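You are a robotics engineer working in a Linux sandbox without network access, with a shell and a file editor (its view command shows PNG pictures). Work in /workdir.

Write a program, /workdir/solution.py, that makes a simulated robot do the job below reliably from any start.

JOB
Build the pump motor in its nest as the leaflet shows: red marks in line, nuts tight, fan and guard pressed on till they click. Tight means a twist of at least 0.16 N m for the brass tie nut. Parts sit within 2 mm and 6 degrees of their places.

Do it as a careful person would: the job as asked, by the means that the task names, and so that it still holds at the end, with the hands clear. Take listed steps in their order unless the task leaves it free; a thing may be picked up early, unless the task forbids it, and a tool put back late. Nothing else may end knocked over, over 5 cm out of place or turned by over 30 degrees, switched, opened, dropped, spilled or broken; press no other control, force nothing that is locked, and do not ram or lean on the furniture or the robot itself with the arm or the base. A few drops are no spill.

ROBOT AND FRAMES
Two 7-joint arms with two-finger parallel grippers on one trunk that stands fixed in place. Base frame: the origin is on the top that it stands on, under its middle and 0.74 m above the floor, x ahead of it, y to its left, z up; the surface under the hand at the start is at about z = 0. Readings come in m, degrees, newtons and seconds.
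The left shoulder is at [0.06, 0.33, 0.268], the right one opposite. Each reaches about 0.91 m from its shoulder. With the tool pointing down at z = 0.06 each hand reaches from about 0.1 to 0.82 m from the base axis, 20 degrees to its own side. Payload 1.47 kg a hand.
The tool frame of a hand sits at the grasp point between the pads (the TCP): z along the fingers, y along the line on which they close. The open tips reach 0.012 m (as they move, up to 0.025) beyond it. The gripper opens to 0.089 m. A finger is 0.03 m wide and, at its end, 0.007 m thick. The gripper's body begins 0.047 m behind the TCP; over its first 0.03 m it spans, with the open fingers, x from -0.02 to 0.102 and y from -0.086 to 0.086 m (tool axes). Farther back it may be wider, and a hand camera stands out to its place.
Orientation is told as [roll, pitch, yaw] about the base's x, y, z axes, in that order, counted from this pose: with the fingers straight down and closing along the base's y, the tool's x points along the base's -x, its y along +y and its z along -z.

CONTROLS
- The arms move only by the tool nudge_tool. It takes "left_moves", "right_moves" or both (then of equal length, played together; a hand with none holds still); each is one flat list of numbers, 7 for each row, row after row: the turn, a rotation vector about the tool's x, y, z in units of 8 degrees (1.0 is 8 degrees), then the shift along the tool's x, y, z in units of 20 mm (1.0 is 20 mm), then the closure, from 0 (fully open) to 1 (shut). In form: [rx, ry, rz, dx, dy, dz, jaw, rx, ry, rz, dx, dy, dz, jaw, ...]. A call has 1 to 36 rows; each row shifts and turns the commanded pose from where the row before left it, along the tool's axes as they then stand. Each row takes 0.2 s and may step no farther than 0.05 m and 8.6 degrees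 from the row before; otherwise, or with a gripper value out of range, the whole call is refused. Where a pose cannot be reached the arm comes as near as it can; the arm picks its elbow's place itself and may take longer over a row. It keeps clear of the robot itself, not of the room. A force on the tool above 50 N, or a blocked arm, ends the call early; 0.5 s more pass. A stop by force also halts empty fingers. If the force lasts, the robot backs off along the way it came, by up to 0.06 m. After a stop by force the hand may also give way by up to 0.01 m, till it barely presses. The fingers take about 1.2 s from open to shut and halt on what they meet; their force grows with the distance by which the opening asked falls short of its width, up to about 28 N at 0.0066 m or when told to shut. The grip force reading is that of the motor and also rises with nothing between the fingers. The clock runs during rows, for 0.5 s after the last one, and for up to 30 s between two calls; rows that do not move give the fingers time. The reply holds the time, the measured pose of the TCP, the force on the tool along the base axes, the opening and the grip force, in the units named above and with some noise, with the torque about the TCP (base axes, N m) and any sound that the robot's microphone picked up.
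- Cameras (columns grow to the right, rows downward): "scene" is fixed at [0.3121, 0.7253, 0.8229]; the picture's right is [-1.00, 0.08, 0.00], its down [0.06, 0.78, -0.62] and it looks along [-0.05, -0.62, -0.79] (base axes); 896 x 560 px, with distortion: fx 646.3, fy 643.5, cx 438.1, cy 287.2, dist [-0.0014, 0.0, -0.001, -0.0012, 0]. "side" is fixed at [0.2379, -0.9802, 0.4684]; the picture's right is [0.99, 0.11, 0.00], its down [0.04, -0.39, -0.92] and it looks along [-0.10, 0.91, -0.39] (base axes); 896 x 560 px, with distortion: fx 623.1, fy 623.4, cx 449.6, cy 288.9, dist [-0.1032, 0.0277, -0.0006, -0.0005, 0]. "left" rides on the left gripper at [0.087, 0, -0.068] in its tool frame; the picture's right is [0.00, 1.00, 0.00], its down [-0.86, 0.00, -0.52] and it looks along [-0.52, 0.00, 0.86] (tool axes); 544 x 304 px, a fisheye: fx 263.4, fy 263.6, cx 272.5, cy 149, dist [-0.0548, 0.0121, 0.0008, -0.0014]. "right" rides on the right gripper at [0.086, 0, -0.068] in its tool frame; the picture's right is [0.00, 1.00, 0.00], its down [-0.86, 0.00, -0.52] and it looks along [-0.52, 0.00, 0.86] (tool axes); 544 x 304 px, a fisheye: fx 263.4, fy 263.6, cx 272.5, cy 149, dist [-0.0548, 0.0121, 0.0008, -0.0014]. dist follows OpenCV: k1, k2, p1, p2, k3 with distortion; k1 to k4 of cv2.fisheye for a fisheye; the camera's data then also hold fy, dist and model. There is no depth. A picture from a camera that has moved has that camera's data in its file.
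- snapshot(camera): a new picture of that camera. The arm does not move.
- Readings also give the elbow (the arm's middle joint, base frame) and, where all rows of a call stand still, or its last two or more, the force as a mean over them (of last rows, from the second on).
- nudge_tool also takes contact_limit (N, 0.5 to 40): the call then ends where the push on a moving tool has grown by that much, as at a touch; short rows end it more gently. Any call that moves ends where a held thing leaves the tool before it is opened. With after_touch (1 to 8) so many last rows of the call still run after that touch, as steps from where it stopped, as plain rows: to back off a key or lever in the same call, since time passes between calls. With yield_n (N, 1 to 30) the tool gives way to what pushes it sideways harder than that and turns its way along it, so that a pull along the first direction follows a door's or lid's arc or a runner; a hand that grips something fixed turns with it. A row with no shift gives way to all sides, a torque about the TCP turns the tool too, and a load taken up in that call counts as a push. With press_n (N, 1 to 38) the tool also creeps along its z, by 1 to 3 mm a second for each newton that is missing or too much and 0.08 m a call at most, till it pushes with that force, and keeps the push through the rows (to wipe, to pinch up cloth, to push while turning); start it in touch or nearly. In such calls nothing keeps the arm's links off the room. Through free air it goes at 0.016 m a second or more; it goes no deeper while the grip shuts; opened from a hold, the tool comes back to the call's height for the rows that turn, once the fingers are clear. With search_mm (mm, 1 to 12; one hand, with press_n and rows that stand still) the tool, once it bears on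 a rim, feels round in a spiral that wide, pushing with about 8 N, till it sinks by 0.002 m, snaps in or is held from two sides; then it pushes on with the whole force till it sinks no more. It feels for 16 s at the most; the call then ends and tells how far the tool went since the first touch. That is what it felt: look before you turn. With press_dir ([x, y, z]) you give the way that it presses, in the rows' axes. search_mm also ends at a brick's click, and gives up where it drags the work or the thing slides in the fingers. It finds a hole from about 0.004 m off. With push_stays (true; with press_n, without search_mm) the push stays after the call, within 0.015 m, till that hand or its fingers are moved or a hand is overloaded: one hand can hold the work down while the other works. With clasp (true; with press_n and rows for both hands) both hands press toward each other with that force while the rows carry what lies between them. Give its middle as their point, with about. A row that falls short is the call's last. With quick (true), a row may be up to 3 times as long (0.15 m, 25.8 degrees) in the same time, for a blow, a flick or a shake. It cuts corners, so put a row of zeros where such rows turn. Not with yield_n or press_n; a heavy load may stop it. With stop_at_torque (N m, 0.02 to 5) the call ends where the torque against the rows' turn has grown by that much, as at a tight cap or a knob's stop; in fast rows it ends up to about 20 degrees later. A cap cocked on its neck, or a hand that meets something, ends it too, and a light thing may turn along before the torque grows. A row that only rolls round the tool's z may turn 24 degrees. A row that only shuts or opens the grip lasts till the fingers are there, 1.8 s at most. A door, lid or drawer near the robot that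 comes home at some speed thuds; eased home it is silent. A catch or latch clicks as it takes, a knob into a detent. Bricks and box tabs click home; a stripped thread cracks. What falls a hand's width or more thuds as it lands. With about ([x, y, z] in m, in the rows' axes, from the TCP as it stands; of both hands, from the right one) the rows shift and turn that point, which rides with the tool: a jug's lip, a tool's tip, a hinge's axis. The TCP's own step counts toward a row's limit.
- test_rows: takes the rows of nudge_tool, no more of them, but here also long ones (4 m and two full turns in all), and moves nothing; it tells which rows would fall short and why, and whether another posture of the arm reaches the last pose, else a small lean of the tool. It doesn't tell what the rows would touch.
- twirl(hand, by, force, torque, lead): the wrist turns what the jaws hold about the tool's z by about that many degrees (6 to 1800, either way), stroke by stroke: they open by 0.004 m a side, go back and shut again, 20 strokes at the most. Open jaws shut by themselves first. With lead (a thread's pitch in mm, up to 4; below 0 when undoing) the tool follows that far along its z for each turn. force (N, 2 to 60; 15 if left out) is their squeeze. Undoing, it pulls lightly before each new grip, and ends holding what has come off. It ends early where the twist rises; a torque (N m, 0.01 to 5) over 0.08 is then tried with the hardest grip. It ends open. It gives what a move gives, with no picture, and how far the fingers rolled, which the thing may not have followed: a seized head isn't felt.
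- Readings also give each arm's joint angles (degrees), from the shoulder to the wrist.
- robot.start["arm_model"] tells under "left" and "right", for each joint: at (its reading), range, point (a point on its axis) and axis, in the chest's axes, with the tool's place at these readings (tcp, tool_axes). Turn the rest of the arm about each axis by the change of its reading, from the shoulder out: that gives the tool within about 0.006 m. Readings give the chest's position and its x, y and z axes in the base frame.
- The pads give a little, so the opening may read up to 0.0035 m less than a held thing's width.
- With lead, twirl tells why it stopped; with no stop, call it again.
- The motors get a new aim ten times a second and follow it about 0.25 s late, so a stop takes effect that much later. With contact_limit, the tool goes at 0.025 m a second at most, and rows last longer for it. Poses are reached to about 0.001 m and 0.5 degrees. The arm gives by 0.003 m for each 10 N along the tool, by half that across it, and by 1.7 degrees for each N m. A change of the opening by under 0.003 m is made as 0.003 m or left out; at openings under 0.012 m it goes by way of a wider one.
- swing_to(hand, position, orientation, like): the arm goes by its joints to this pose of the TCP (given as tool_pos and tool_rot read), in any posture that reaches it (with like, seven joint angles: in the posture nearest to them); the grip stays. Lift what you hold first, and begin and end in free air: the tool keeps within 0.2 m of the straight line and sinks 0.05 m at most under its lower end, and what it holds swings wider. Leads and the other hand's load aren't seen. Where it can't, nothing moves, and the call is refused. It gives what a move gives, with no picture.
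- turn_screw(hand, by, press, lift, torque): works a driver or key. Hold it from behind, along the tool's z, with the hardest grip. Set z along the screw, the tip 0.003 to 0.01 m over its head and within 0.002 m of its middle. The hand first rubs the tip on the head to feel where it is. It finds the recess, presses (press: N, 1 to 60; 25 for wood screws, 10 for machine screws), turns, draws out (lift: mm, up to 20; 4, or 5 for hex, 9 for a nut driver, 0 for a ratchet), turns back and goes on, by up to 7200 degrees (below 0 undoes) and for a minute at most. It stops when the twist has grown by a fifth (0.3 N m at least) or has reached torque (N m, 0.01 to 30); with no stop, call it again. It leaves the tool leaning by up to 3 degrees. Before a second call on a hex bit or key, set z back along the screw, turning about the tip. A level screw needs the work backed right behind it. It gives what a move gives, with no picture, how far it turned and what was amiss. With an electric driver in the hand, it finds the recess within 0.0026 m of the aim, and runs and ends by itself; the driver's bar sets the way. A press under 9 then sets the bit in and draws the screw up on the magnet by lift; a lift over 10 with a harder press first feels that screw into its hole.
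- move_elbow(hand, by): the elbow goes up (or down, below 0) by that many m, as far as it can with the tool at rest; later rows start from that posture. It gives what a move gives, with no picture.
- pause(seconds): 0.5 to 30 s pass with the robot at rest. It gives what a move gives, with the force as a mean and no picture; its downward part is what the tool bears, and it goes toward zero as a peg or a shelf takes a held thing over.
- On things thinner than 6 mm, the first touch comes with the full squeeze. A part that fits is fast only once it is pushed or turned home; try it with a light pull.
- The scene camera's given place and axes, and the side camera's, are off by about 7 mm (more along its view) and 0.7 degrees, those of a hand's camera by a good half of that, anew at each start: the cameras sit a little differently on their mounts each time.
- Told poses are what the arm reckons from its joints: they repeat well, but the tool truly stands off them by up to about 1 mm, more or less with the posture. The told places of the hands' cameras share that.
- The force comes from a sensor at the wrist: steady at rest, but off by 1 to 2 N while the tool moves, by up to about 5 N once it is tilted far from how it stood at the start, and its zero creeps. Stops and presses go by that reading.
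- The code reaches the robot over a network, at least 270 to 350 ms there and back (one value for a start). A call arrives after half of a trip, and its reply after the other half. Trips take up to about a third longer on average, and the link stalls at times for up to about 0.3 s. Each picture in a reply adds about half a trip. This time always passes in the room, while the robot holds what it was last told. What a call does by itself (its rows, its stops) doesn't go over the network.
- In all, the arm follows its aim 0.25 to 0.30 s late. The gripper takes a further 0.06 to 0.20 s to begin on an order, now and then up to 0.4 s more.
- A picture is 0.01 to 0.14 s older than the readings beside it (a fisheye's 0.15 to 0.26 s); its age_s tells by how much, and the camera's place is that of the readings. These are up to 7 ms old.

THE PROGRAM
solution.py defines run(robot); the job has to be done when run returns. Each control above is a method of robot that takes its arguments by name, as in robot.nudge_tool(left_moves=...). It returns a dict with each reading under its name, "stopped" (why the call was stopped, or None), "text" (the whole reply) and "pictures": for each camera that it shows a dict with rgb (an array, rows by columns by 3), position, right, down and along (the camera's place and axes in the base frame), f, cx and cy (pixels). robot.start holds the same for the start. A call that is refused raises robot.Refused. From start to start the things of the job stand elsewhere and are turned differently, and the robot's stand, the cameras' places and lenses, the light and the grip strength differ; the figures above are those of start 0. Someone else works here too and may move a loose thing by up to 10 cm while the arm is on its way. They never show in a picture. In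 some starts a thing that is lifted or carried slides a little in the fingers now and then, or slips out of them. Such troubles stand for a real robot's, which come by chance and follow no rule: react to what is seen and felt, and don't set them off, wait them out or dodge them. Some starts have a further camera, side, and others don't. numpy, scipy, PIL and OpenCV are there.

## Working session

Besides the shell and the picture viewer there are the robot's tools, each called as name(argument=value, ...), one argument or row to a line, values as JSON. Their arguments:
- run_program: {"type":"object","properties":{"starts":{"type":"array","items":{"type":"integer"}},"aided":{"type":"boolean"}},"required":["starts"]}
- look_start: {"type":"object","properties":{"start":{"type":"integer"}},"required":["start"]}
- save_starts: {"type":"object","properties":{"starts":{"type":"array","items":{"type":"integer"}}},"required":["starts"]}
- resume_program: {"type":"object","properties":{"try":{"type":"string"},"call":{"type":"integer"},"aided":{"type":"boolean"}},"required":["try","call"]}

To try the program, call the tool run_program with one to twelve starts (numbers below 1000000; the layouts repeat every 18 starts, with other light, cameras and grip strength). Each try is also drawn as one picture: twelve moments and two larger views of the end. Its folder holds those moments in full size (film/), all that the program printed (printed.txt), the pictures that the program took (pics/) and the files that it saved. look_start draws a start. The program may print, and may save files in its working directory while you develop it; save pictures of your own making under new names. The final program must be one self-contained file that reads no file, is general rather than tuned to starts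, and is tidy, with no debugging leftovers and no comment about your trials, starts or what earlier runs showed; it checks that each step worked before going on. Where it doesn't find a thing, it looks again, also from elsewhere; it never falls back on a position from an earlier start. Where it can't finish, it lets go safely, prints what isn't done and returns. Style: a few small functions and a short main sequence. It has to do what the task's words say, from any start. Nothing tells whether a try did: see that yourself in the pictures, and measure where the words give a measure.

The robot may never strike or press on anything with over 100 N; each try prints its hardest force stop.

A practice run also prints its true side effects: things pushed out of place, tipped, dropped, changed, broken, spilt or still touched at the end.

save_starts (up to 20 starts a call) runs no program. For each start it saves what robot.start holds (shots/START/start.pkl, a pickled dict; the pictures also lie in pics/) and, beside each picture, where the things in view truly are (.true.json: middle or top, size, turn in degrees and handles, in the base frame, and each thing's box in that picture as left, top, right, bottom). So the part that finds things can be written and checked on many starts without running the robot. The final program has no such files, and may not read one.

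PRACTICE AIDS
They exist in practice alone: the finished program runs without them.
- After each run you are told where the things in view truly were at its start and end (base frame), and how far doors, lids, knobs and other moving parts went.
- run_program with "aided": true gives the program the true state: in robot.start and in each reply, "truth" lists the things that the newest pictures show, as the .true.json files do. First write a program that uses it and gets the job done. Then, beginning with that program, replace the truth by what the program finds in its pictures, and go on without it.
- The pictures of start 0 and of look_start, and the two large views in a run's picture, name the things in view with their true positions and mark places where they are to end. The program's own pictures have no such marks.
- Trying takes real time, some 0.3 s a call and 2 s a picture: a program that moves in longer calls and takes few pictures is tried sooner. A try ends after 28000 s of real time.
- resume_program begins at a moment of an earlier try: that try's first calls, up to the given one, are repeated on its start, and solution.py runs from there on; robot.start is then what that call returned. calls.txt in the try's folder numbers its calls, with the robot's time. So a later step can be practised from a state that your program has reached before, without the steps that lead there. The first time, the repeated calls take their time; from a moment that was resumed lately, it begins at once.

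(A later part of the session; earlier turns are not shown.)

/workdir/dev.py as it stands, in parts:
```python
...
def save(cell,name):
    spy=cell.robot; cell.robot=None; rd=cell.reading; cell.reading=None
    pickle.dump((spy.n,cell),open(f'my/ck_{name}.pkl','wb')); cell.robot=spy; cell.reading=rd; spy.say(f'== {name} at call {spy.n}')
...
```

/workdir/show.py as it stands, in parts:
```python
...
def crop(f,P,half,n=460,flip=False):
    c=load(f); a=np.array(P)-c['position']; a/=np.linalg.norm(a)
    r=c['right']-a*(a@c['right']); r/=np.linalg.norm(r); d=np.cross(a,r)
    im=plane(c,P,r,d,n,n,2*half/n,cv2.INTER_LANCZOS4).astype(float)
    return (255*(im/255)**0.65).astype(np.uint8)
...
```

run_program(
  starts=[193,194,195,196,197,198,199,200,201,202,203,204],
  aided=false,
)

```text
start 193: the program ran to its end; ended at 2201 s after 1054 calls; force stops 0; side effects: none; picture: runs/036_start193/film.png
truly, at the start (base frame, m): end shield middle [0.531, 0.361, 0.039], turned -73.0 degrees; black-sealed bearing middle [0.321, 0.292, 0.004], turned -145.0 degrees; black-sealed bearing middle [0.256, 0.333, 0.004], turned -3.0 degrees; small stator middle [0.701, 0.292, 0.023], turned 75.0 degrees; small rotor middle [0.191, 0.052, 0.053], turned -80.0 degrees; brass spacer middle [0.17, 0.379, 0.008], turned 46.0 degrees; flanged crankcase middle [0.328, 0.053, 0.023], turned 152.0 degrees; weighted eccentric middle [-0.009, 0.121, 0.008], turned 148.0 degrees; red-sealed bearing middle [-0.095, -0.022, 0.004], turned 25.0 degrees; piston rod middle [0.18, 0.151, 0.01], turned -104.0 degrees; blue collar middle [0.143, -0.112, 0.005], turned -91.0 degrees; brass tie nut middle [0.404, 0.153, 0.007], turned 25.0 degrees; brass tie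 nut middle [0.162, 0.262, 0.007], turned 99.0 degrees; white fan middle [0.418, 0.396, 0.007], turned 136.0 degrees; four-legged guard middle [0.369, 0.51, 0.033], turned -108.0 degrees; pump motor leaflet middle [0.483, -0.056, 0.133], turned -130.0 degrees
truly, at the end (base frame, m): end shield middle [0.279, 0.202, 0.049], turned -137.0 degrees; black-sealed bearing middle [0.279, 0.202, 0.076], turned 163.0 degrees; black-sealed bearing middle [0.279, 0.202, 0.025], turned -47.0 degrees; small stator middle [0.279, 0.202, 0.041], turned 28.0 degrees; small rotor middle [0.279, 0.202, 0.07], turned -52.0 degrees; brass spacer middle [0.279, 0.202, 0.064], turned -48.0 degrees; flanged crankcase middle [0.286, 0.208, 0.073], turned -137.0 degrees; weighted eccentric middle [0.276, 0.199, 0.088], turned -137.0 degrees; red-sealed bearing middle [0.281, 0.203, 0.092], turned 131.0 degrees; piston rod middle [0.297, 0.217, 0.092], turned -137.0 degrees; blue collar middle [0.279, 0.202, 0.101], turned -47.0 degrees; brass tie nut middle [0.249, 0.234, 0.085], turned 24.0 degrees; brass tie nut middle [0.309, 0.169, 0.085], turned 74.0 degrees; white fan middle [0.279, 0.202, 0.113], turned 90.0 degrees; four-legged guard middle [0.28, 0.202, 0.107], turned -137.0 degrees; pump motor leaflet middle [0.483, -0.056, 0.133], turned -130.0 degrees
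Trying again at 412 s: the end shield stuck short of its seat.
Trying again at 703 s: the brass spacer slipped out of the fingers.
Trying again at 720 s: the brass spacer lies otherwise than it seemed.
Trying again at 741 s: the fingers didn't close on the brass spacer.
Trying again at 1002 s: the brass spacer lies otherwise than it seemed.
Trying again at 1172 s: the brass tie nut slipped out of the fingers.
Trying again at 1804 s: the red-sealed bearing had to be pushed into the open.
Trying again at 1839 s: the right hand was held up on its way down.
The pump motor is built.

start 194: the program ran to its end; ended at 2052 s after 904 calls; force stops 0; side effects: none; picture: runs/036_start194/film.png
truly, at the start (base frame, m): end shield middle [0.002, 0.45, 0.039], turned -175.0 degrees; black-sealed bearing middle [0.351, 0.201, 0.004], turned -95.0 degrees; black-sealed bearing middle [0.054, 0.251, 0.004], turned 15.0 degrees; small stator middle [0.2, 0.384, 0.023], turned 96.0 degrees; small rotor middle [0.202, 0.051, 0.053], turned 65.0 degrees; brass spacer middle [0.332, 0.519, 0.008], turned -68.0 degrees; flanged crankcase middle [0.075, -0.124, 0.023], turned 82.0 degrees; weighted eccentric middle [0.212, -0.092, 0.008], turned -25.0 degrees; red-sealed bearing middle [0.282, -0.005, 0.004], turned 56.0 degrees; piston rod middle [0.337, -0.281, 0.01], turned -142.0 degrees; blue collar middle [0.159, -0.011, 0.005], turned 136.0 degrees; brass tie nut middle [0.126, 0.097, 0.007], turned -100.0 degrees; brass tie nut middle [0.046, 0.179, 0.007], turned -132.0 degrees; white fan middle [0.234, 0.289, 0.007], turned 86.0 degrees; four-legged guard middle [0.195, 0.555, 0.033], turned -120.0 degrees; pump motor leaflet middle [0.506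, 0.171, 0.133], turned -87.0 degrees
truly, at the end (base frame, m): end shield middle [0.206, 0.191, 0.049], turned -89.0 degrees; black-sealed bearing middle [0.206, 0.191, 0.076], turned -103.0 degrees; small stator middle [0.206, 0.191, 0.041], turned 82.0 degrees; small rotor middle [0.206, 0.19, 0.07], turned 120.0 degrees; brass spacer middle [0.206, 0.19, 0.064], turned -104.0 degrees; flanged crankcase middle [0.206, 0.2, 0.074], turned -90.0 degrees; weighted eccentric middle [0.206, 0.187, 0.088], turned -90.0 degrees; red-sealed bearing middle [0.206, 0.193, 0.092], turned 69.0 degrees; piston rod middle [0.206, 0.214, 0.092], turned -88.0 degrees; blue collar middle [0.206, 0.191, 0.101], turned 166.0 degrees; brass tie nut middle [0.162, 0.19, 0.085], turned -50.0 degrees; brass tie nut middle [0.25, 0.191, 0.085], turned 180.0 degrees; white fan middle [0.206, 0.191, 0.113], turned 60.0 degrees; four-legged guard middle [0.206, 0.191, 0.107], turned -179.0 degrees; electric cross screwdriver middle [0.211, -0.91, 0.159], turned -90.0 degrees; way bar (green end pushed in: it drives in; red: o middle [0.215, -0.91, 0.108], slid to -0.005 (shut -0.005, open 0.005)
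truly, parts that move: way bar (green end pushed in: it drives in; red: o slides from -5 (shut) to 5 (open) mm: -5 at the start, -5 to -5 on the way, -5 at the end
Trying again at 331 s: the fingers didn't get round the end shield.
Trying again at 507 s: the black-sealed bearing had to be pushed into the open.
Trying again at 556 s: the fingers didn't get round the black-sealed bearing.
Trying again at 594 s: the black-sealed bearing had to be pushed into the open.
The pump motor is built.

start 195: the program ran to its end; ended at 2127 s after 1020 calls; force stops 0; side effects: none; picture: runs/036_start195/film.png
truly, at the start (base frame, m): end shield middle [0.189, -0.115, 0.039], turned 104.0 degrees; black-sealed bearing middle [0.019, -0.168, 0.004], turned -76.0 degrees; black-sealed bearing middle [0.273, 0.27, 0.004], turned 175.0 degrees; small stator middle [0.108, 0.065, 0.023], turned -4.0 degrees; small rotor middle [0.268, 0.137, 0.053], turned 98.0 degrees; brass spacer middle [0.233, 0.18, 0.008], turned 175.0 degrees; flanged crankcase middle [0.204, -0.556, 0.023], turned -103.0 degrees; weighted eccentric middle [0.174, -0.287, 0.008], turned -111.0 degrees; red-sealed bearing middle [0.356, -0.299, 0.004], turned -53.0 degrees; piston rod middle [0.281, -0.445, 0.01], turned -170.0 degrees; blue collar middle [0.197, -0.381, 0.005], turned -126.0 degrees; brass tie nut middle [-0.001, -0.414, 0.007], turned 170.0 degrees; brass tie nut middle [0.348, -0.526, 0.007], turned 165.0 degrees; white fan middle [-0.058, -0.166, 0.007], turned 140.0 degrees; four-legged guard middle [0.084, 0.221, 0.033], turned -147.0 degrees; pump motor leaflet middle [0.533, -0.264, 0.133], turned -84.0 degrees
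truly, at the end (base frame, m): end shield middle [0.205, -0.21, 0.049], turned 88.0 degrees; black-sealed bearing middle [0.205, -0.21, 0.025], turned 112.0 degrees; small stator middle [0.205, -0.21, 0.041], turned -96.0 degrees; small rotor middle [0.205, -0.21, 0.07], turned 80.0 degrees; brass spacer middle [0.205, -0.211, 0.064], turned 143.0 degrees; flanged crankcase middle [0.205, -0.201, 0.074], turned -92.0 degrees; weighted eccentric middle [0.205, -0.214, 0.088], turned -90.0 degrees; red-sealed bearing middle [0.205, -0.207, 0.092], turned -8.0 degrees; piston rod middle [0.206, -0.188, 0.092], turned -92.0 degrees; blue collar middle [0.205, -0.21, 0.101], turned -64.0 degrees; brass tie nut middle [0.161, -0.209, 0.085], turned 94.0 degrees; brass tie nut middle [0.249, -0.211, 0.085], turned 140.0 degrees; white fan middle [0.205, -0.21, 0.113], turned 57.0 degrees; four-legged guard middle [0.205, -0.21, 0.107], turned -92.0 degrees
Trying again at 522 s: the black-sealed bearing slipped out of the fingers.
Trying again at 1984 s: the fingers didn't get round the guard.
Trying again at 2007 s: the fingers didn't get round the guard.
The pump motor is built.

start 196: the program ran to its end; ended at 2111 s after 1019 calls; force stops 0; side effects: none; picture: runs/036_start196/film.png
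truly, at the start (base frame, m): end shield middle [0.17, 0.074, 0.039], turned 134.0 degrees; black-sealed bearing middle [0.382, -0.148, 0.004], turned -106.0 degrees; black-sealed bearing middle [0.028, -0.132, 0.004], turned -35.0 degrees; small stator middle [0.13, 0.193, 0.023], turned 79.0 degrees; small rotor middle [-0.089, -0.059, 0.053], turned 135.0 degrees; brass spacer middle [-0.085, 0.045, 0.008], turned 114.0 degrees; flanged crankcase middle [0.379, -0.426, 0.023], turned -56.0 degrees; weighted eccentric middle [0.44, -0.187, 0.018], turned -46.0 degrees; red-sealed bearing middle [0.312, -0.575, 0.004], turned 63.0 degrees; piston rod middle [0.587, -0.592, 0.01], turned 138.0 degrees; blue collar middle [0.333, -0.331, 0.005], turned 143.0 degrees; brass tie nut middle [0.425, -0.18, 0.007], turned 52.0 degrees; brass tie nut middle [0.503, -0.35, 0.007], turned -165.0 degrees; white fan middle [0.106, -0.214, 0.007], turned 172.0 degrees; four-legged guard middle [-0.023, 0.117, 0.033], turned 109.0 degrees; pump motor leaflet middle [0.508, -0.005, 0.133], turned -41.0 degrees
truly, at the end (base frame, m): end shield middle [0.294, -0.215, 0.049], turned 135.0 degrees; black-sealed bearing middle [0.294, -0.215, 0.076], turned -105.0 degrees; black-sealed bearing middle [0.294, -0.215, 0.025], turned -48.0 degrees; small stator middle [0.294, -0.215, 0.041], turned 50.0 degrees; small rotor middle [0.294, -0.215, 0.07], turned 63.0 degrees; brass spacer middle [0.294, -0.215, 0.064], turned -174.0 degrees; flanged crankcase middle [0.288, -0.208, 0.074], turned -45.0 degrees; weighted eccentric middle [0.297, -0.217, 0.088], turned -43.0 degrees; red-sealed bearing middle [0.293, -0.213, 0.092], turned 137.0 degrees; piston rod middle [0.279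, -0.199, 0.092], turned -44.0 degrees; blue collar middle [0.294, -0.215, 0.101], turned 173.0 degrees; brass tie nut middle [0.263, -0.246, 0.085], turned 132.0 degrees; brass tie nut middle [0.325, -0.184, 0.085], turned 134.0 degrees; white fan middle [0.294, -0.215, 0.113], turned 134.0 degrees; four-legged guard middle [0.294, -0.214, 0.107], turned 139.0 degrees; pump motor leaflet middle [0.508, -0.005, 0.133], turned -41.0 degrees
Trying again at 994 s: the fingers didn't close on the brass spacer.
The pump motor is built.

start 197: the program ran to its end; ended at 1796 s after 889 calls; force stops 0; side effects: none; picture: runs/036_start197/film.png
truly, at the start (base frame, m): end shield middle [0.124, 0.022, 0.039], turned 117.0 degrees; black-sealed bearing middle [0.052, 0.19, 0.004], turned 51.0 degrees; black-sealed bearing middle [0.423, 0.048, 0.004], turned -170.0 degrees; small stator middle [0.191, 0.159, 0.023], turned -48.0 degrees; small rotor middle [0.432, -0.09, 0.053], turned -91.0 degrees; brass spacer middle [0.221, 0.09, 0.008], turned -46.0 degrees; flanged crankcase middle [0.123, -0.199, 0.023], turned -11.0 degrees; weighted eccentric middle [0.244, -0.464, 0.008], turned 44.0 degrees; red-sealed bearing middle [0.388, -0.436, 0.004], turned 141.0 degrees; piston rod middle [0.366, -0.34, 0.01], turned -152.0 degrees; blue collar middle [0.395, -0.247, 0.005], turned -2.0 degrees; brass tie nut middle [0.314, -0.169, 0.007], turned 115.0 degrees; brass tie nut middle [0.207, -0.309, 0.007], turned 61.0 degrees; white fan middle [0.371, 0.205, 0.007], turned -129.0 degrees; four-legged guard middle [0.409, 0.34, 0.033], turned 114.0 degrees; pump motor leaflet middle [0.604, -0.073, 0.133], turned -92.0 degrees
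truly, at the end (base frame, m): end shield middle [0.254, -0.06, 0.049], turned -91.0 degrees; black-sealed bearing middle [0.254, -0.06, 0.025], turned -175.0 degrees; black-sealed bearing middle [0.255, -0.06, 0.076], turned 149.0 degrees; small stator middle [0.254, -0.06, 0.041], turned -125.0 degrees; small rotor middle [0.254, -0.06, 0.07], turned -62.0 degrees; brass spacer middle [0.254, -0.06, 0.064], turned -62.0 degrees; flanged crankcase middle [0.255, -0.051, 0.074], turned -91.0 degrees; weighted eccentric middle [0.254, -0.064, 0.088], turned -95.0 degrees; red-sealed bearing middle [0.255, -0.057, 0.092], turned -150.0 degrees; piston rod middle [0.255, -0.037, 0.092], turned -90.0 degrees; blue collar middle [0.255, -0.06, 0.101], turned 40.0 degrees; brass tie nut middle [0.21, -0.059, 0.085], turned -149.0 degrees; brass tie nut middle [0.298, -0.061, 0.085], turned 10.0 degrees; white fan middle [0.254, -0.06, 0.113], turned -173.0 degrees; four-legged guard middle [0.255, -0.06, 0.107], turned 89.0 degrees; silver outlet head middle [0.255, 0.84, 0.011], turned -90.0 degrees
Trying again at 308 s: the fingers didn't get round the end shield.
Trying again at 336 s: the fingers didn't get round the end shield.
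Trying again at 1360 s: the black-sealed bearing is not where it was.
The pump motor is built.

start 198: the program ran to its end; ended at 1798 s after 831 calls; force stops 0; side effects: none; picture: runs/036_start198/film.png
truly, at the start (base frame, m): end shield middle [0.269, 0.192, 0.039], turned -180.0 degrees; black-sealed bearing middle [0.226, 0.32, 0.004], turned -42.0 degrees; black-sealed bearing middle [0.314, 0.334, 0.004], turned 141.0 degrees; small stator middle [0.408, 0.412, 0.023], turned -8.0 degrees; small rotor middle [0.349, 0.119, 0.053], turned 116.0 degrees; brass spacer middle [0.168, 0.384, 0.008], turned -127.0 degrees; flanged crankcase middle [0.106, 0.085, 0.023], turned -82.0 degrees; weighted eccentric middle [0.264, -0.411, 0.008], turned 167.0 degrees; red-sealed bearing middle [0.235, -0.261, 0.004], turned 129.0 degrees; piston rod middle [0.178, -0.459, 0.01], turned -143.0 degrees; blue collar middle [0.327, -0.168, 0.005], turned -54.0 degrees; brass tie nut middle [0.031, -0.24, 0.007], turned -6.0 degrees; brass tie nut middle [0.134, -0.105, 0.007], turned -85.0 degrees; white fan middle [0.38, -0.003, 0.007], turned -35.0 degrees; four-legged guard middle [0.116, 0.196, 0.033], turned 159.0 degrees; pump motor leaflet middle [0.595, 0.134, 0.133], turned -77.0 degrees
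truly, at the end (base frame, m): end shield middle [0.255, 0.04, 0.049], turned 88.0 degrees; black-sealed bearing middle [0.255, 0.04, 0.025], turned -106.0 degrees; black-sealed bearing middle [0.255, 0.04, 0.076], turned 81.0 degrees; small stator middle [0.255, 0.04, 0.041], turned -25.0 degrees; small rotor middle [0.255, 0.04, 0.07], turned 86.0 degrees; brass spacer middle [0.255, 0.04, 0.064], turned 141.0 degrees; flanged crankcase middle [0.256, 0.049, 0.074], turned -93.0 degrees; weighted eccentric middle [0.255, 0.036, 0.088], turned -90.0 degrees; red-sealed bearing middle [0.255, 0.044, 0.092], turned 174.0 degrees; piston rod middle [0.257, 0.064, 0.092], turned -93.0 degrees; blue collar middle [0.255, 0.04, 0.101], turned -24.0 degrees; brass tie nut middle [0.299, 0.039, 0.085], turned 92.0 degrees; brass tie nut middle [0.211, 0.042, 0.085], turned 22.0 degrees; white fan middle [0.255, 0.04, 0.113], turned -19.0 degrees; four-legged guard middle [0.256, 0.04, 0.107], turned 174.0 degrees; electric cross screwdriver middle [0.261, -1.06, 0.159], turned -90.0 degrees
Trying again at 774 s: the fingers didn't get round the brass tie nut.
The pump motor is built.

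start 199: the program ran to its end; ended at 1593 s after 762 calls; force stops 0; side effects: none; picture: runs/036_start199/film.png
truly, at the start (base frame, m): end shield middle [0.136, -0.109, 0.039], turned 138.0 degrees; black-sealed bearing middle [0.39, -0.119, 0.004], turned -132.0 degrees; black-sealed bearing middle [0.273, -0.042, 0.004], turned -135.0 degrees; small stator middle [0.232, 0.218, 0.023], turned -81.0 degrees; small rotor middle [0.09, -0.22, 0.053], turned -150.0 degrees; brass spacer middle [0.096, 0.184, 0.008], turned 104.0 degrees; flanged crankcase middle [0.24, -0.274, 0.023], turned -82.0 degrees; weighted eccentric middle [0.232, -0.509, 0.008], turned -56.0 degrees; red-sealed bearing middle [0.105, -0.566, 0.004], turned 89.0 degrees; piston rod middle [0.355, -0.32, 0.01], turned -93.0 degrees; blue collar middle [0.421, -0.437, 0.005], turned -86.0 degrees; brass tie nut middle [0.426, -0.675, 0.007], turned -150.0 degrees; brass tie nut middle [0.366, -0.181, 0.007], turned -158.0 degrees; white fan middle [0.369, 0.277, 0.007], turned 91.0 degrees; four-legged guard middle [0.469, 0.138, 0.033], turned 179.0 degrees; pump motor leaflet middle [0.582, -0.221, 0.133], turned -89.0 degrees
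truly, at the end (base frame, m): end shield middle [0.254, -0.161, 0.049], turned 88.0 degrees; black-sealed bearing middle [0.254, -0.16, 0.076], turned -122.0 degrees; black-sealed bearing middle [0.254, -0.16, 0.025], turned 176.0 degrees; small stator middle [0.254, -0.16, 0.041], turned 153.0 degrees; small rotor middle [0.254, -0.16, 0.07], turned 178.0 degrees; brass spacer middle [0.254, -0.16, 0.064], turned -93.0 degrees; flanged crankcase middle [0.254, -0.151, 0.074], turned -92.0 degrees; weighted eccentric middle [0.254, -0.164, 0.088], turned -92.0 degrees; red-sealed bearing middle [0.255, -0.157, 0.092], turned -152.0 degrees; piston rod middle [0.255, -0.137, 0.092], turned -91.0 degrees; blue collar middle [0.254, -0.16, 0.101], turned -30.0 degrees; brass tie nut middle [0.298, -0.162, 0.085], turned -160.0 degrees; brass tie nut middle [0.21, -0.159, 0.085], turned -59.0 degrees; white fan middle [0.254, -0.16, 0.113], turned 43.0 degrees; four-legged guard middle [0.254, -0.16, 0.107], turned 178.0 degrees; silver outlet head middle [0.255, 0.74, 0.011], turned -90.0 degrees
Trying again at 359 s: the black-sealed bearing slipped out of the fingers.
Trying again at 448 s: the stator slipped out of the fingers.
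The pump motor is built.

start 200: the program ran to its end; ended at 1657 s after 794 calls; force stops 0; side effects: none; picture: runs/036_start200/film.png
truly, at the start (base frame, m): end shield middle [0.219, 0.424, 0.039], turned -44.0 degrees; black-sealed bearing middle [0.156, 0.274, 0.004], turned -114.0 degrees; black-sealed bearing middle [0.493, 0.315, 0.004], turned 54.0 degrees; small stator middle [0.366, 0.289, 0.023], turned -164.0 degrees; small rotor middle [0.448, 0.21, 0.057], turned -178.0 degrees; brass spacer middle [0.505, 0.516, 0.008], turned -146.0 degrees; flanged crankcase middle [0.199, 0.172, 0.023], turned -132.0 degrees; weighted eccentric middle [0.358, 0.056, 0.008], turned 92.0 degrees; red-sealed bearing middle [0.258, 0.074, 0.004], turned -129.0 degrees; piston rod middle [0.17, -0.053, 0.01], turned -81.0 degrees; blue collar middle [0.062, 0.086, 0.005], turned -173.0 degrees; brass tie nut middle [0.413, 0.116, 0.007], turned -59.0 degrees; brass tie nut middle [0.208, 0.009, 0.007], turned -165.0 degrees; white fan middle [0.712, 0.522, 0.007], turned -96.0 degrees; four-legged guard middle [0.382, 0.452, 0.033], turned 28.0 degrees; pump motor leaflet middle [0.543, 0.011, 0.133], turned -131.0 degrees
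truly, at the end (base frame, m): end shield middle [0.279, 0.202, 0.049], turned -137.0 degrees; black-sealed bearing middle [0.279, 0.202, 0.025], turned 58.0 degrees; black-sealed bearing middle [0.28, 0.202, 0.076], turned 18.0 degrees; small stator middle [0.28, 0.202, 0.041], turned 165.0 degrees; small rotor middle [0.28, 0.202, 0.07], turned 167.0 degrees; brass spacer middle [0.28, 0.202, 0.064], turned 155.0 degrees; flanged crankcase middle [0.287, 0.208, 0.074], turned -137.0 degrees; weighted eccentric middle [0.277, 0.199, 0.088], turned -137.0 degrees; red-sealed bearing middle [0.282, 0.204, 0.092], turned -113.0 degrees; piston rod middle [0.297, 0.217, 0.092], turned -137.0 degrees; blue collar middle [0.28, 0.202, 0.101], turned -130.0 degrees; brass tie nut middle [0.249, 0.234, 0.085], turned 12.0 degrees; brass tie nut middle [0.309, 0.17, 0.085], turned 100.0 degrees; white fan middle [0.28, 0.202, 0.113], turned -138.0 degrees; four-legged guard middle [0.28, 0.201, 0.107], turned -48.0 degrees; pump motor leaflet middle [0.543, 0.011, 0.133], turned -131.0 degrees
Trying again at 318 s: the fingers didn't get round the black-sealed bearing.
The pump motor is built.

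start 201: the program ran to its end; ended at 1832 s after 876 calls; force stops 0; side effects: none; picture: runs/036_start201/film.png
truly, at the start (base frame, m): end shield middle [0.368, 0.327, 0.039], turned -176.0 degrees; black-sealed bearing middle [0.376, 0.145, 0.004], turned 99.0 degrees; black-sealed bearing middle [0.655, 0.389, 0.004], turned -173.0 degrees; small stator middle [0.737, 0.464, 0.023], turned 129.0 degrees; small rotor middle [0.446, 0.113, 0.053], turned -39.0 degrees; brass spacer middle [0.464, 0.379, 0.008], turned -27.0 degrees; flanged crankcase middle [0.163, 0.048, 0.023], turned 159.0 degrees; weighted eccentric middle [0.084, 0.207, 0.008], turned -139.0 degrees; red-sealed bearing middle [-0.037, 0.19, 0.004], turned 101.0 degrees; piston rod middle [0.084, -0.15, 0.012], turned -61.0 degrees; blue collar middle [0.121, -0.055, 0.005], turned 106.0 degrees; brass tie nut middle [0.146, 0.359, 0.007], turned 14.0 degrees; brass tie nut middle [0.026, 0.144, 0.007], turned 150.0 degrees; white fan middle [0.419, 0.591, 0.007], turned 99.0 degrees; four-legged guard middle [0.532, 0.427, 0.033], turned -45.0 degrees; pump motor leaflet middle [0.473, -0.058, 0.133], turned -134.0 degrees
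truly, at the end (base frame, m): end shield middle [0.28, 0.202, 0.049], turned -137.0 degrees; black-sealed bearing middle [0.28, 0.201, 0.076], turned 103.0 degrees; black-sealed bearing middle [0.279, 0.202, 0.025], turned 148.0 degrees; small stator middle [0.28, 0.201, 0.041], turned 80.0 degrees; small rotor middle [0.28, 0.201, 0.07], turned -42.0 degrees; brass spacer middle [0.28, 0.201, 0.064], turned -78.0 degrees; flanged crankcase middle [0.287, 0.207, 0.074], turned -137.0 degrees; weighted eccentric middle [0.278, 0.198, 0.088], turned -135.0 degrees; red-sealed bearing middle [0.283, 0.203, 0.092], turned -166.0 degrees; piston rod middle [0.298, 0.217, 0.092], turned -136.0 degrees; blue collar middle [0.281, 0.201, 0.101], turned 164.0 degrees; brass tie nut middle [0.25, 0.234, 0.085], turned 39.0 degrees; brass tie nut middle [0.31, 0.169, 0.085], turned -126.0 degrees; white fan middle [0.281, 0.201, 0.113], turned 18.0 degrees; four-legged guard middle [0.28, 0.201, 0.107], turned -44.0 degrees; pump motor leaflet middle [0.473, -0.058, 0.133], turned -134.0 degrees
Trying again at 370 s: the black-sealed bearing is not where it was.
The pump motor is built.

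start 202: the program ran to its end; ended at 1918 s after 913 calls; force stops 0; side effects: none; picture: runs/036_start202/film.png
truly, at the start (base frame, m): end shield middle [0.341, 0.565, 0.039], turned -8.0 degrees; black-sealed bearing middle [0.24, 0.511, 0.004], turned 180.0 degrees; black-sealed bearing middle [0.293, 0.157, 0.004], turned -78.0 degrees; small stator middle [0.235, 0.314, 0.023], turned -102.0 degrees; small rotor middle [0.308, 0.34, 0.053], turned -55.0 degrees; brass spacer middle [0.033, 0.429, 0.008], turned -3.0 degrees; flanged crankcase middle [0.051, -0.126, 0.023], turned 153.0 degrees; weighted eccentric middle [0.189, 0.026, 0.015], turned -120.0 degrees; red-sealed bearing middle [0.317, -0.029, 0.004], turned -120.0 degrees; piston rod middle [0.265, -0.302, 0.011], turned 10.0 degrees; blue collar middle [0.182, -0.329, 0.005], turned 11.0 degrees; brass tie nut middle [0.203, 0.218, 0.007], turned -10.0 degrees; brass tie nut middle [0.092, 0.077, 0.007], turned -152.0 degrees; white fan middle [0.325, 0.452, 0.007], turned 69.0 degrees; four-legged guard middle [0.012, 0.179, 0.033], turned -53.0 degrees; pump motor leaflet middle [0.539, 0.096, 0.133], turned -74.0 degrees
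truly, at the end (base frame, m): end shield middle [0.206, 0.089, 0.049], turned -91.0 degrees; black-sealed bearing middle [0.206, 0.09, 0.076], turned -61.0 degrees; small stator middle [0.206, 0.09, 0.041], turned -162.0 degrees; small rotor middle [0.206, 0.09, 0.07], turned -113.0 degrees; flanged crankcase middle [0.206, 0.099, 0.074], turned -91.0 degrees; weighted eccentric middle [0.206, 0.086, 0.088], turned -91.0 degrees; red-sealed bearing middle [0.206, 0.093, 0.092], turned -92.0 degrees; piston rod middle [0.207, 0.113, 0.092], turned -91.0 degrees; blue collar middle [0.206, 0.09, 0.101], turned 86.0 degrees; brass tie nut middle [0.162, 0.091, 0.085], turned 74.0 degrees; brass tie nut middle [0.25, 0.088, 0.085], turned 171.0 degrees; white fan middle [0.206, 0.09, 0.113], turned -18.0 degrees; four-legged guard middle [0.206, 0.089, 0.109], turned 0.0 degrees; electric cross screwdriver middle [0.211, -1.01, 0.159], turned -90.0 degrees; way bar (green end pushed in: it drives in; red: o middle [0.215, -1.01, 0.108], slid to -0.005 (shut -0.005, open 0.005); scrap tray middle [0.25, -0.8, 0.015], turned -90.0 degrees
truly, parts that move: way bar (green end pushed in: it drives in; red: o slides from -5 (shut) to 5 (open) mm: -5 at the start, -5 to -5 on the way, -5 at the end
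Trying again at 759 s: the brass spacer is not where it was.
Stopped: the guard doesn't click. Not fitted: guard.

start 203: the program ran to its end; ended at 1644 s after 773 calls; force stops 0; side effects: none; picture: runs/036_start203/film.png
truly, at the start (base frame, m): end shield middle [0.29, 0.414, 0.039], turned -111.0 degrees; black-sealed bearing middle [0.453, 0.487, 0.004], turned -10.0 degrees; black-sealed bearing middle [0.516, 0.584, 0.004], turned -6.0 degrees; small stator middle [0.649, 0.541, 0.023], turned -151.0 degrees; small rotor middle [0.663, 0.365, 0.053], turned -151.0 degrees; brass spacer middle [0.371, 0.294, 0.008], turned 173.0 degrees; flanged crankcase middle [0.012, 0.151, 0.023], turned -151.0 degrees; weighted eccentric middle [0.133, -0.176, 0.008], turned -106.0 degrees; red-sealed bearing middle [0.221, 0.331, 0.004], turned 177.0 degrees; piston rod middle [0.261, -0.014, 0.01], turned -160.0 degrees; blue collar middle [0.162, -0.118, 0.005], turned -153.0 degrees; brass tie nut middle [0.039, -0.18, 0.007], turned 146.0 degrees; brass tie nut middle [0.205, 0.151, 0.007], turned -114.0 degrees; white fan middle [0.413, 0.148, 0.007], turned 20.0 degrees; four-legged guard middle [0.569, 0.329, 0.033], turned -69.0 degrees; pump motor leaflet middle [0.542, 0.025, 0.133], turned -132.0 degrees
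truly, at the end (base frame, m): end shield middle [0.28, 0.201, 0.049], turned -137.0 degrees; black-sealed bearing middle [0.281, 0.201, 0.076], turned -55.0 degrees; black-sealed bearing middle [0.28, 0.201, 0.025], turned -86.0 degrees; small stator middle [0.28, 0.201, 0.041], turned 147.0 degrees; small rotor middle [0.28, 0.201, 0.07], turned 175.0 degrees; brass spacer middle [0.281, 0.201, 0.064], turned 139.0 degrees; flanged crankcase middle [0.287, 0.207, 0.074], turned -137.0 degrees; weighted eccentric middle [0.278, 0.198, 0.088], turned -135.0 degrees; red-sealed bearing middle [0.283, 0.203, 0.092], turned 146.0 degrees; piston rod middle [0.297, 0.216, 0.092], turned -136.0 degrees; blue collar middle [0.281, 0.201, 0.101], turned -108.0 degrees; brass tie nut middle [0.31, 0.169, 0.085], turned -10.0 degrees; brass tie nut middle [0.25, 0.233, 0.085], turned -51.0 degrees; white fan middle [0.281, 0.201, 0.113], turned 15.0 degrees; four-legged guard middle [0.281, 0.201, 0.107], turned -138.0 degrees; pump motor leaflet middle [0.542, 0.025, 0.133], turned -132.0 degrees
The pump motor is built.

start 204: the program ran to its end; ended at 1950 s after 971 calls; force stops 0; side effects: none; picture: runs/036_start204/film.png
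truly, at the start (base frame, m): end shield middle [0.386, -0.185, 0.039], turned 148.0 degrees; black-sealed bearing middle [0.194, 0.215, 0.004], turned -19.0 degrees; black-sealed bearing middle [0.137, 0.006, 0.004], turned 131.0 degrees; small stator middle [0.229, 0.062, 0.023], turned -173.0 degrees; small rotor middle [0.288, -0.266, 0.053], turned -180.0 degrees; brass spacer middle [0.301, 0.306, 0.008], turned 55.0 degrees; flanged crankcase middle [0.029, -0.155, 0.023], turned 73.0 degrees; weighted eccentric middle [0.204, -0.44, 0.008], turned -85.0 degrees; red-sealed bearing middle [0.146, -0.223, 0.004], turned -26.0 degrees; piston rod middle [0.301, -0.372, 0.01], turned -7.0 degrees; blue collar middle [0.222, -0.309, 0.005], turned -65.0 degrees; brass tie nut middle [0.234, -0.597, 0.007], turned -121.0 degrees; brass tie nut middle [0.449, -0.296, 0.007], turned -75.0 degrees; white fan middle [0.319, 0.155, 0.007], turned -73.0 degrees; four-legged guard middle [0.443, 0.329, 0.033], turned -122.0 degrees; pump motor leaflet middle [0.595, -0.046, 0.133], turned -82.0 degrees
truly, at the end (base frame, m): end shield middle [0.256, -0.111, 0.049], turned 90.0 degrees; small stator middle [0.255, -0.11, 0.041], turned 127.0 degrees; small rotor middle [0.256, -0.11, 0.07], turned -109.0 degrees; brass spacer middle [0.256, -0.11, 0.064], turned 24.0 degrees; flanged crankcase middle [0.256, -0.101, 0.074], turned -90.0 degrees; weighted eccentric middle [0.256, -0.114, 0.088], turned -91.0 degrees; red-sealed bearing middle [0.256, -0.108, 0.092], turned -13.0 degrees; piston rod middle [0.256, -0.088, 0.092], turned -90.0 degrees; blue collar middle [0.256, -0.11, 0.101], turned -7.0 degrees; brass tie nut middle [0.3, -0.11, 0.085], turned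 -156.0 degrees; brass tie nut middle [0.212, -0.111, 0.085], turned 62.0 degrees; white fan middle [0.256, -0.11, 0.113], turned -104.0 degrees; four-legged guard middle [0.256, -0.11, 0.107], turned 177.0 degrees
Trying again at 416 s: the black-sealed bearing slipped out of the fingers.
Trying again at 440 s: the black-sealed bearing is not where it was.
Trying again at 773 s: the crankcase slipped out of the fingers.
Trying again at 883 s: the brass tie nut slipped out of the fingers.
The pump motor is built.
```

```bash
cd /workdir && tail -32 runs/036_start202/calls.txt | cut -c1-260; ls runs/036_start202 runs/036_start202/film; ls runs/036_start202/pics | tail -8
```

```text
878 1852.4 s nudge_tool
879 1853.9 s nudge_tool
880 1855.5 s nudge_tool
881 1855.8 s test_rows
882 1857.5 s nudge_tool
883 1858.6 s swing_to
884 1862.2 s nudge_tool
885 1863.4 s swing_to
886 1863.7 s test_rows
887 1864.8 s nudge_tool
888 1865.0 s snapshot
889 1867.8 s nudge_tool
890 1868.9 s nudge_tool
891 1869.2 s snapshot
892 1873.2 s nudge_tool
893 1874.9 s nudge_tool
894 1878.2 s nudge_tool
895 1884.6 s nudge_tool
896 1886.4 s nudge_tool
897 1887.9 s nudge_tool
898 1889.5 s nudge_tool
899 1891.4 s nudge_tool
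900 1897.5 s nudge_tool
901 1898.6 s nudge_tool
902 1899.8 s nudge_tool
903 1900.9 s nudge_tool
904 1902.7 s nudge_tool
905 1909.2 s nudge_tool
906 1910.8 s nudge_tool
907 1912.3 s nudge_tool
908 1914.8 s swing_to
909 1917.4 s swing_to
runs/036_start202:
calls.txt
film
film.png
pics
printed.txt
solution.py

runs/036_start202/film:
00_0s.png
01_54s.png
02_111s.png
03_176s.png
04_295s.png
05_454s.png
06_626s.png
07_816s.png
08_1006s.png
09_1307s.png
10_1609s.png
11_1918s.png
941_left.json
941_left.png
944_left.json
944_left.png
957_left.json
957_left.png
960_left.json
960_left.png
```

View /workdir/runs/036_start202/film.png

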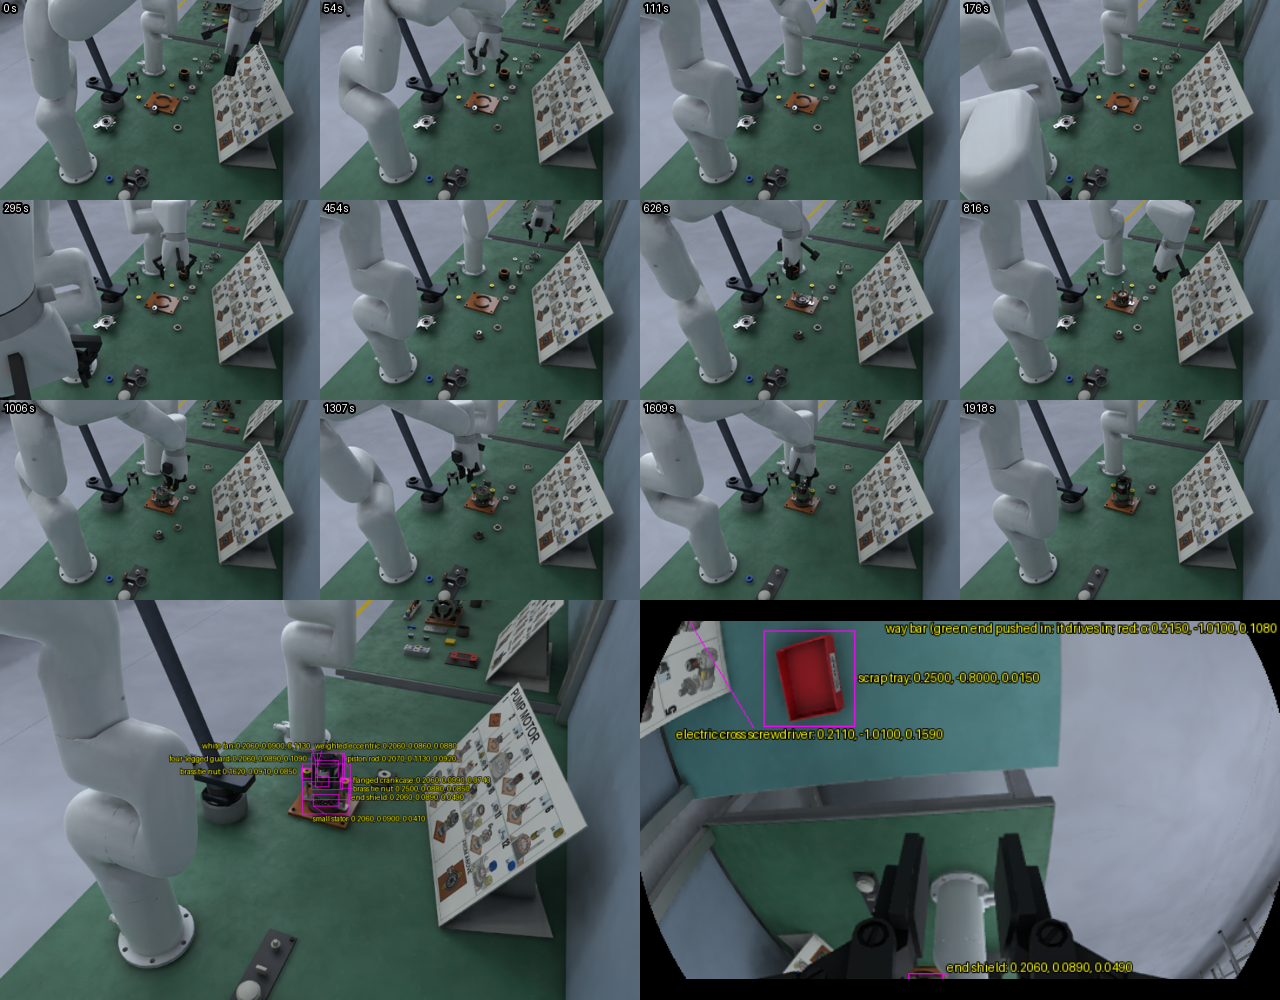

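```bash
cd /workdir && grep -n -i -A6 "^GUARD" src/p3_* | cut -c1-200; grep -n -A26 "^class Step" src/p3_*; grep -n -A22 "^STEPS" src/p3_*; python - <<'E'
from PIL import Image
r='runs/036_start202/'
a=Image.open(r+'film/11_1918s.png'); print(a.size)
ims=[Image.open(r+'pics/%d_left.png'%n).resize((816,456),Image.LANCZOS) for n in (941,944,957,960)]
W=Image.new('RGB',(1632,912+456))
for i,m in enumerate(ims): W.paste(m,(816*(i%2),456*(i//2)))
w,h=a.size
W.paste(a.crop((int(w*.42),int(h*.33),int(w*.60),int(h*.62))).resize((456,456),Image.LANCZOS),(0,912))
W.save('v/a.png')
E
```

```text
130:GUARD = Kind(
131-    "guard",
132-    [tube(BLACK, (25.2, 31.9), (51, 54.4)), tube(BLACK, (0, 11.9), (51, 66))]
133-    + [tube(BLACK, radii, (51, 52.8)) for radii in ((15.3, 17.3), (20.4, 22.3))]
134-    + [tube(BLACK, (0, 3), (0, 52), 30 * direction(degrees)[:2]) for degrees in range(45, 360, 90)],
135-    np.concatenate([rims(54.4, 31.9, 25.2), rim(11.9, 66),
136-                    mirrored(edge((10.5, 8.4), (18.5, 16.4), 53), edge((16.4, 18.5), (8.4, 10.5), 53), signs=ALL_ROUND)]),
209:class Step:
210-    """A step of the leaflet. Places are in mm, in the frame of the motor on the bench."""
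211-    kind: Kind
212-    place: tuple            # of the part's foot when it is home
213-    entry: float            # the height of its foot where it first meets the motor
214-    drop: float = 0         # how far short of home the fingers let it go
215-    headings: tuple = ANY_WAY
216-    shows: float = 0.2      # how plainly it has to show, so as not to be taken for what lies under its seat
217-
218-    @property
219-    def seat(self):
220-        return upright(np.array(self.place) * MM)
221-
222-
223-NUT_STEPS = [Step(NUT, (0, y, 78), 87, drop=4.6) for y in (44, -44)]
224-ECCENTRIC_STEP = Step(ECCENTRIC, (0, 0, 80), 122, shows=0.34)
225-STEPS = [
226-    Step(SHIELD, (0, 0, 10), 18, headings=ACROSS_STUDS),
227-    Step(BEARING, (0, 0, 21), 26, drop=2.3, headings=ACROSS_STUDS, shows=0.48),
228-    Step(STATOR, (0, 0, 18), 32, headings=ACROSS_STUDS),
229-    Step(ROTOR, (0, 0, 17), 54, shows=0.5),
230-    Step(SPACER, (0, 0, 56), 122, drop=2),
231-    Step(CRANKCASE, (0, 0, 51), 72),
232-    *NUT_STEPS,
233-    Step(BEARING, (0, 0, 72), 122, drop=4.3),
234-    ECCENTRIC_STEP,
235-    Step(RED_BEARING, (-3, 0, 88), 96),
225:STEPS = [
226-    Step(SHIELD, (0, 0, 10), 18, headings=ACROSS_STUDS),
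227-    Step(BEARING, (0, 0, 21), 26, drop=2.3, headings=ACROSS_STUDS, shows=0.48),
228-    Step(STATOR, (0, 0, 18), 32, headings=ACROSS_STUDS),
229-    Step(ROTOR, (0, 0, 17), 54, shows=0.5),
230-    Step(SPACER, (0, 0, 56), 122, drop=2),
231-    Step(CRANKCASE, (0, 0, 51), 72),
232-    *NUT_STEPS,
233-    Step(BEARING, (0, 0, 72), 122, drop=4.3),
234-    ECCENTRIC_STEP,
235-    Step(RED_BEARING, (-3, 0, 88), 96),
236-    Step(ROD, (-3, 0, 88), 97, shows=0.3),
237-    Step(COLLAR, (0, 0, 96), 122),
238-    Step(FAN, (0, 0, 106), 122),
239-    Step(GUARD, (0, 0, 74), 82),
240-]
(640, 400)
```

View /workdir/v/a.png

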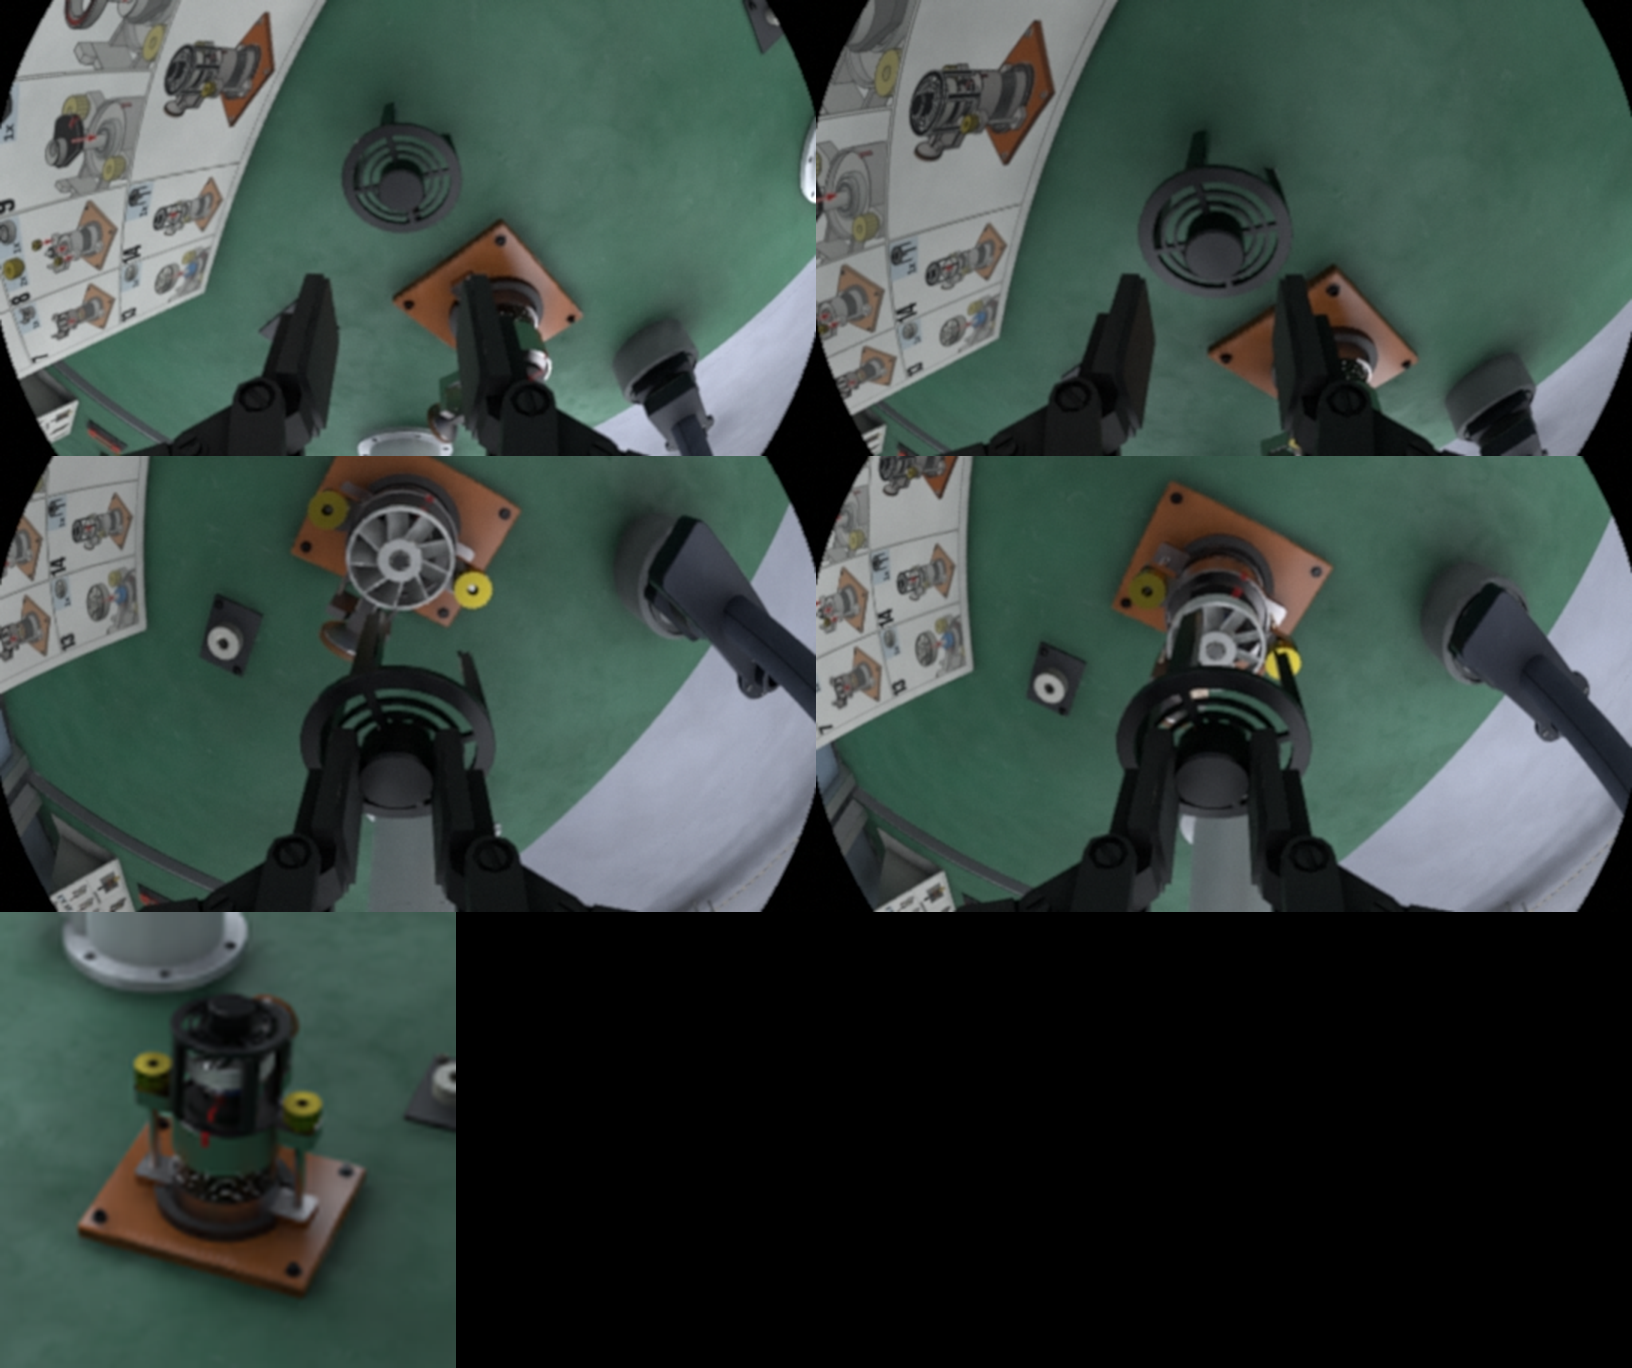

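```bash
cd /workdir && ls runs/031_start164 runs/031_start164/my | grep -v pkl | head; cat lg.sh; tail -30 runs/031_start164/my/log.txt 2>/dev/null | cut -c1-260
```

```text
runs/031_start164:
calls.txt
film
film.png
log.txt
my
pics
printed.txt
solution.py

# usage: lg.sh run from to   compact log
sed -n "/^== $2 at/,/^== ${3:-zzz} at/p" runs/$1/log.txt | sed 's/stopped in row/STOP/; s/(\(left\|right\) hand): the force on the tool changed.*//; s/it found no way there; nothing moved//; s/every row is in reach/ok/; s/  *$//' | cut -c1-${W:-170}
```

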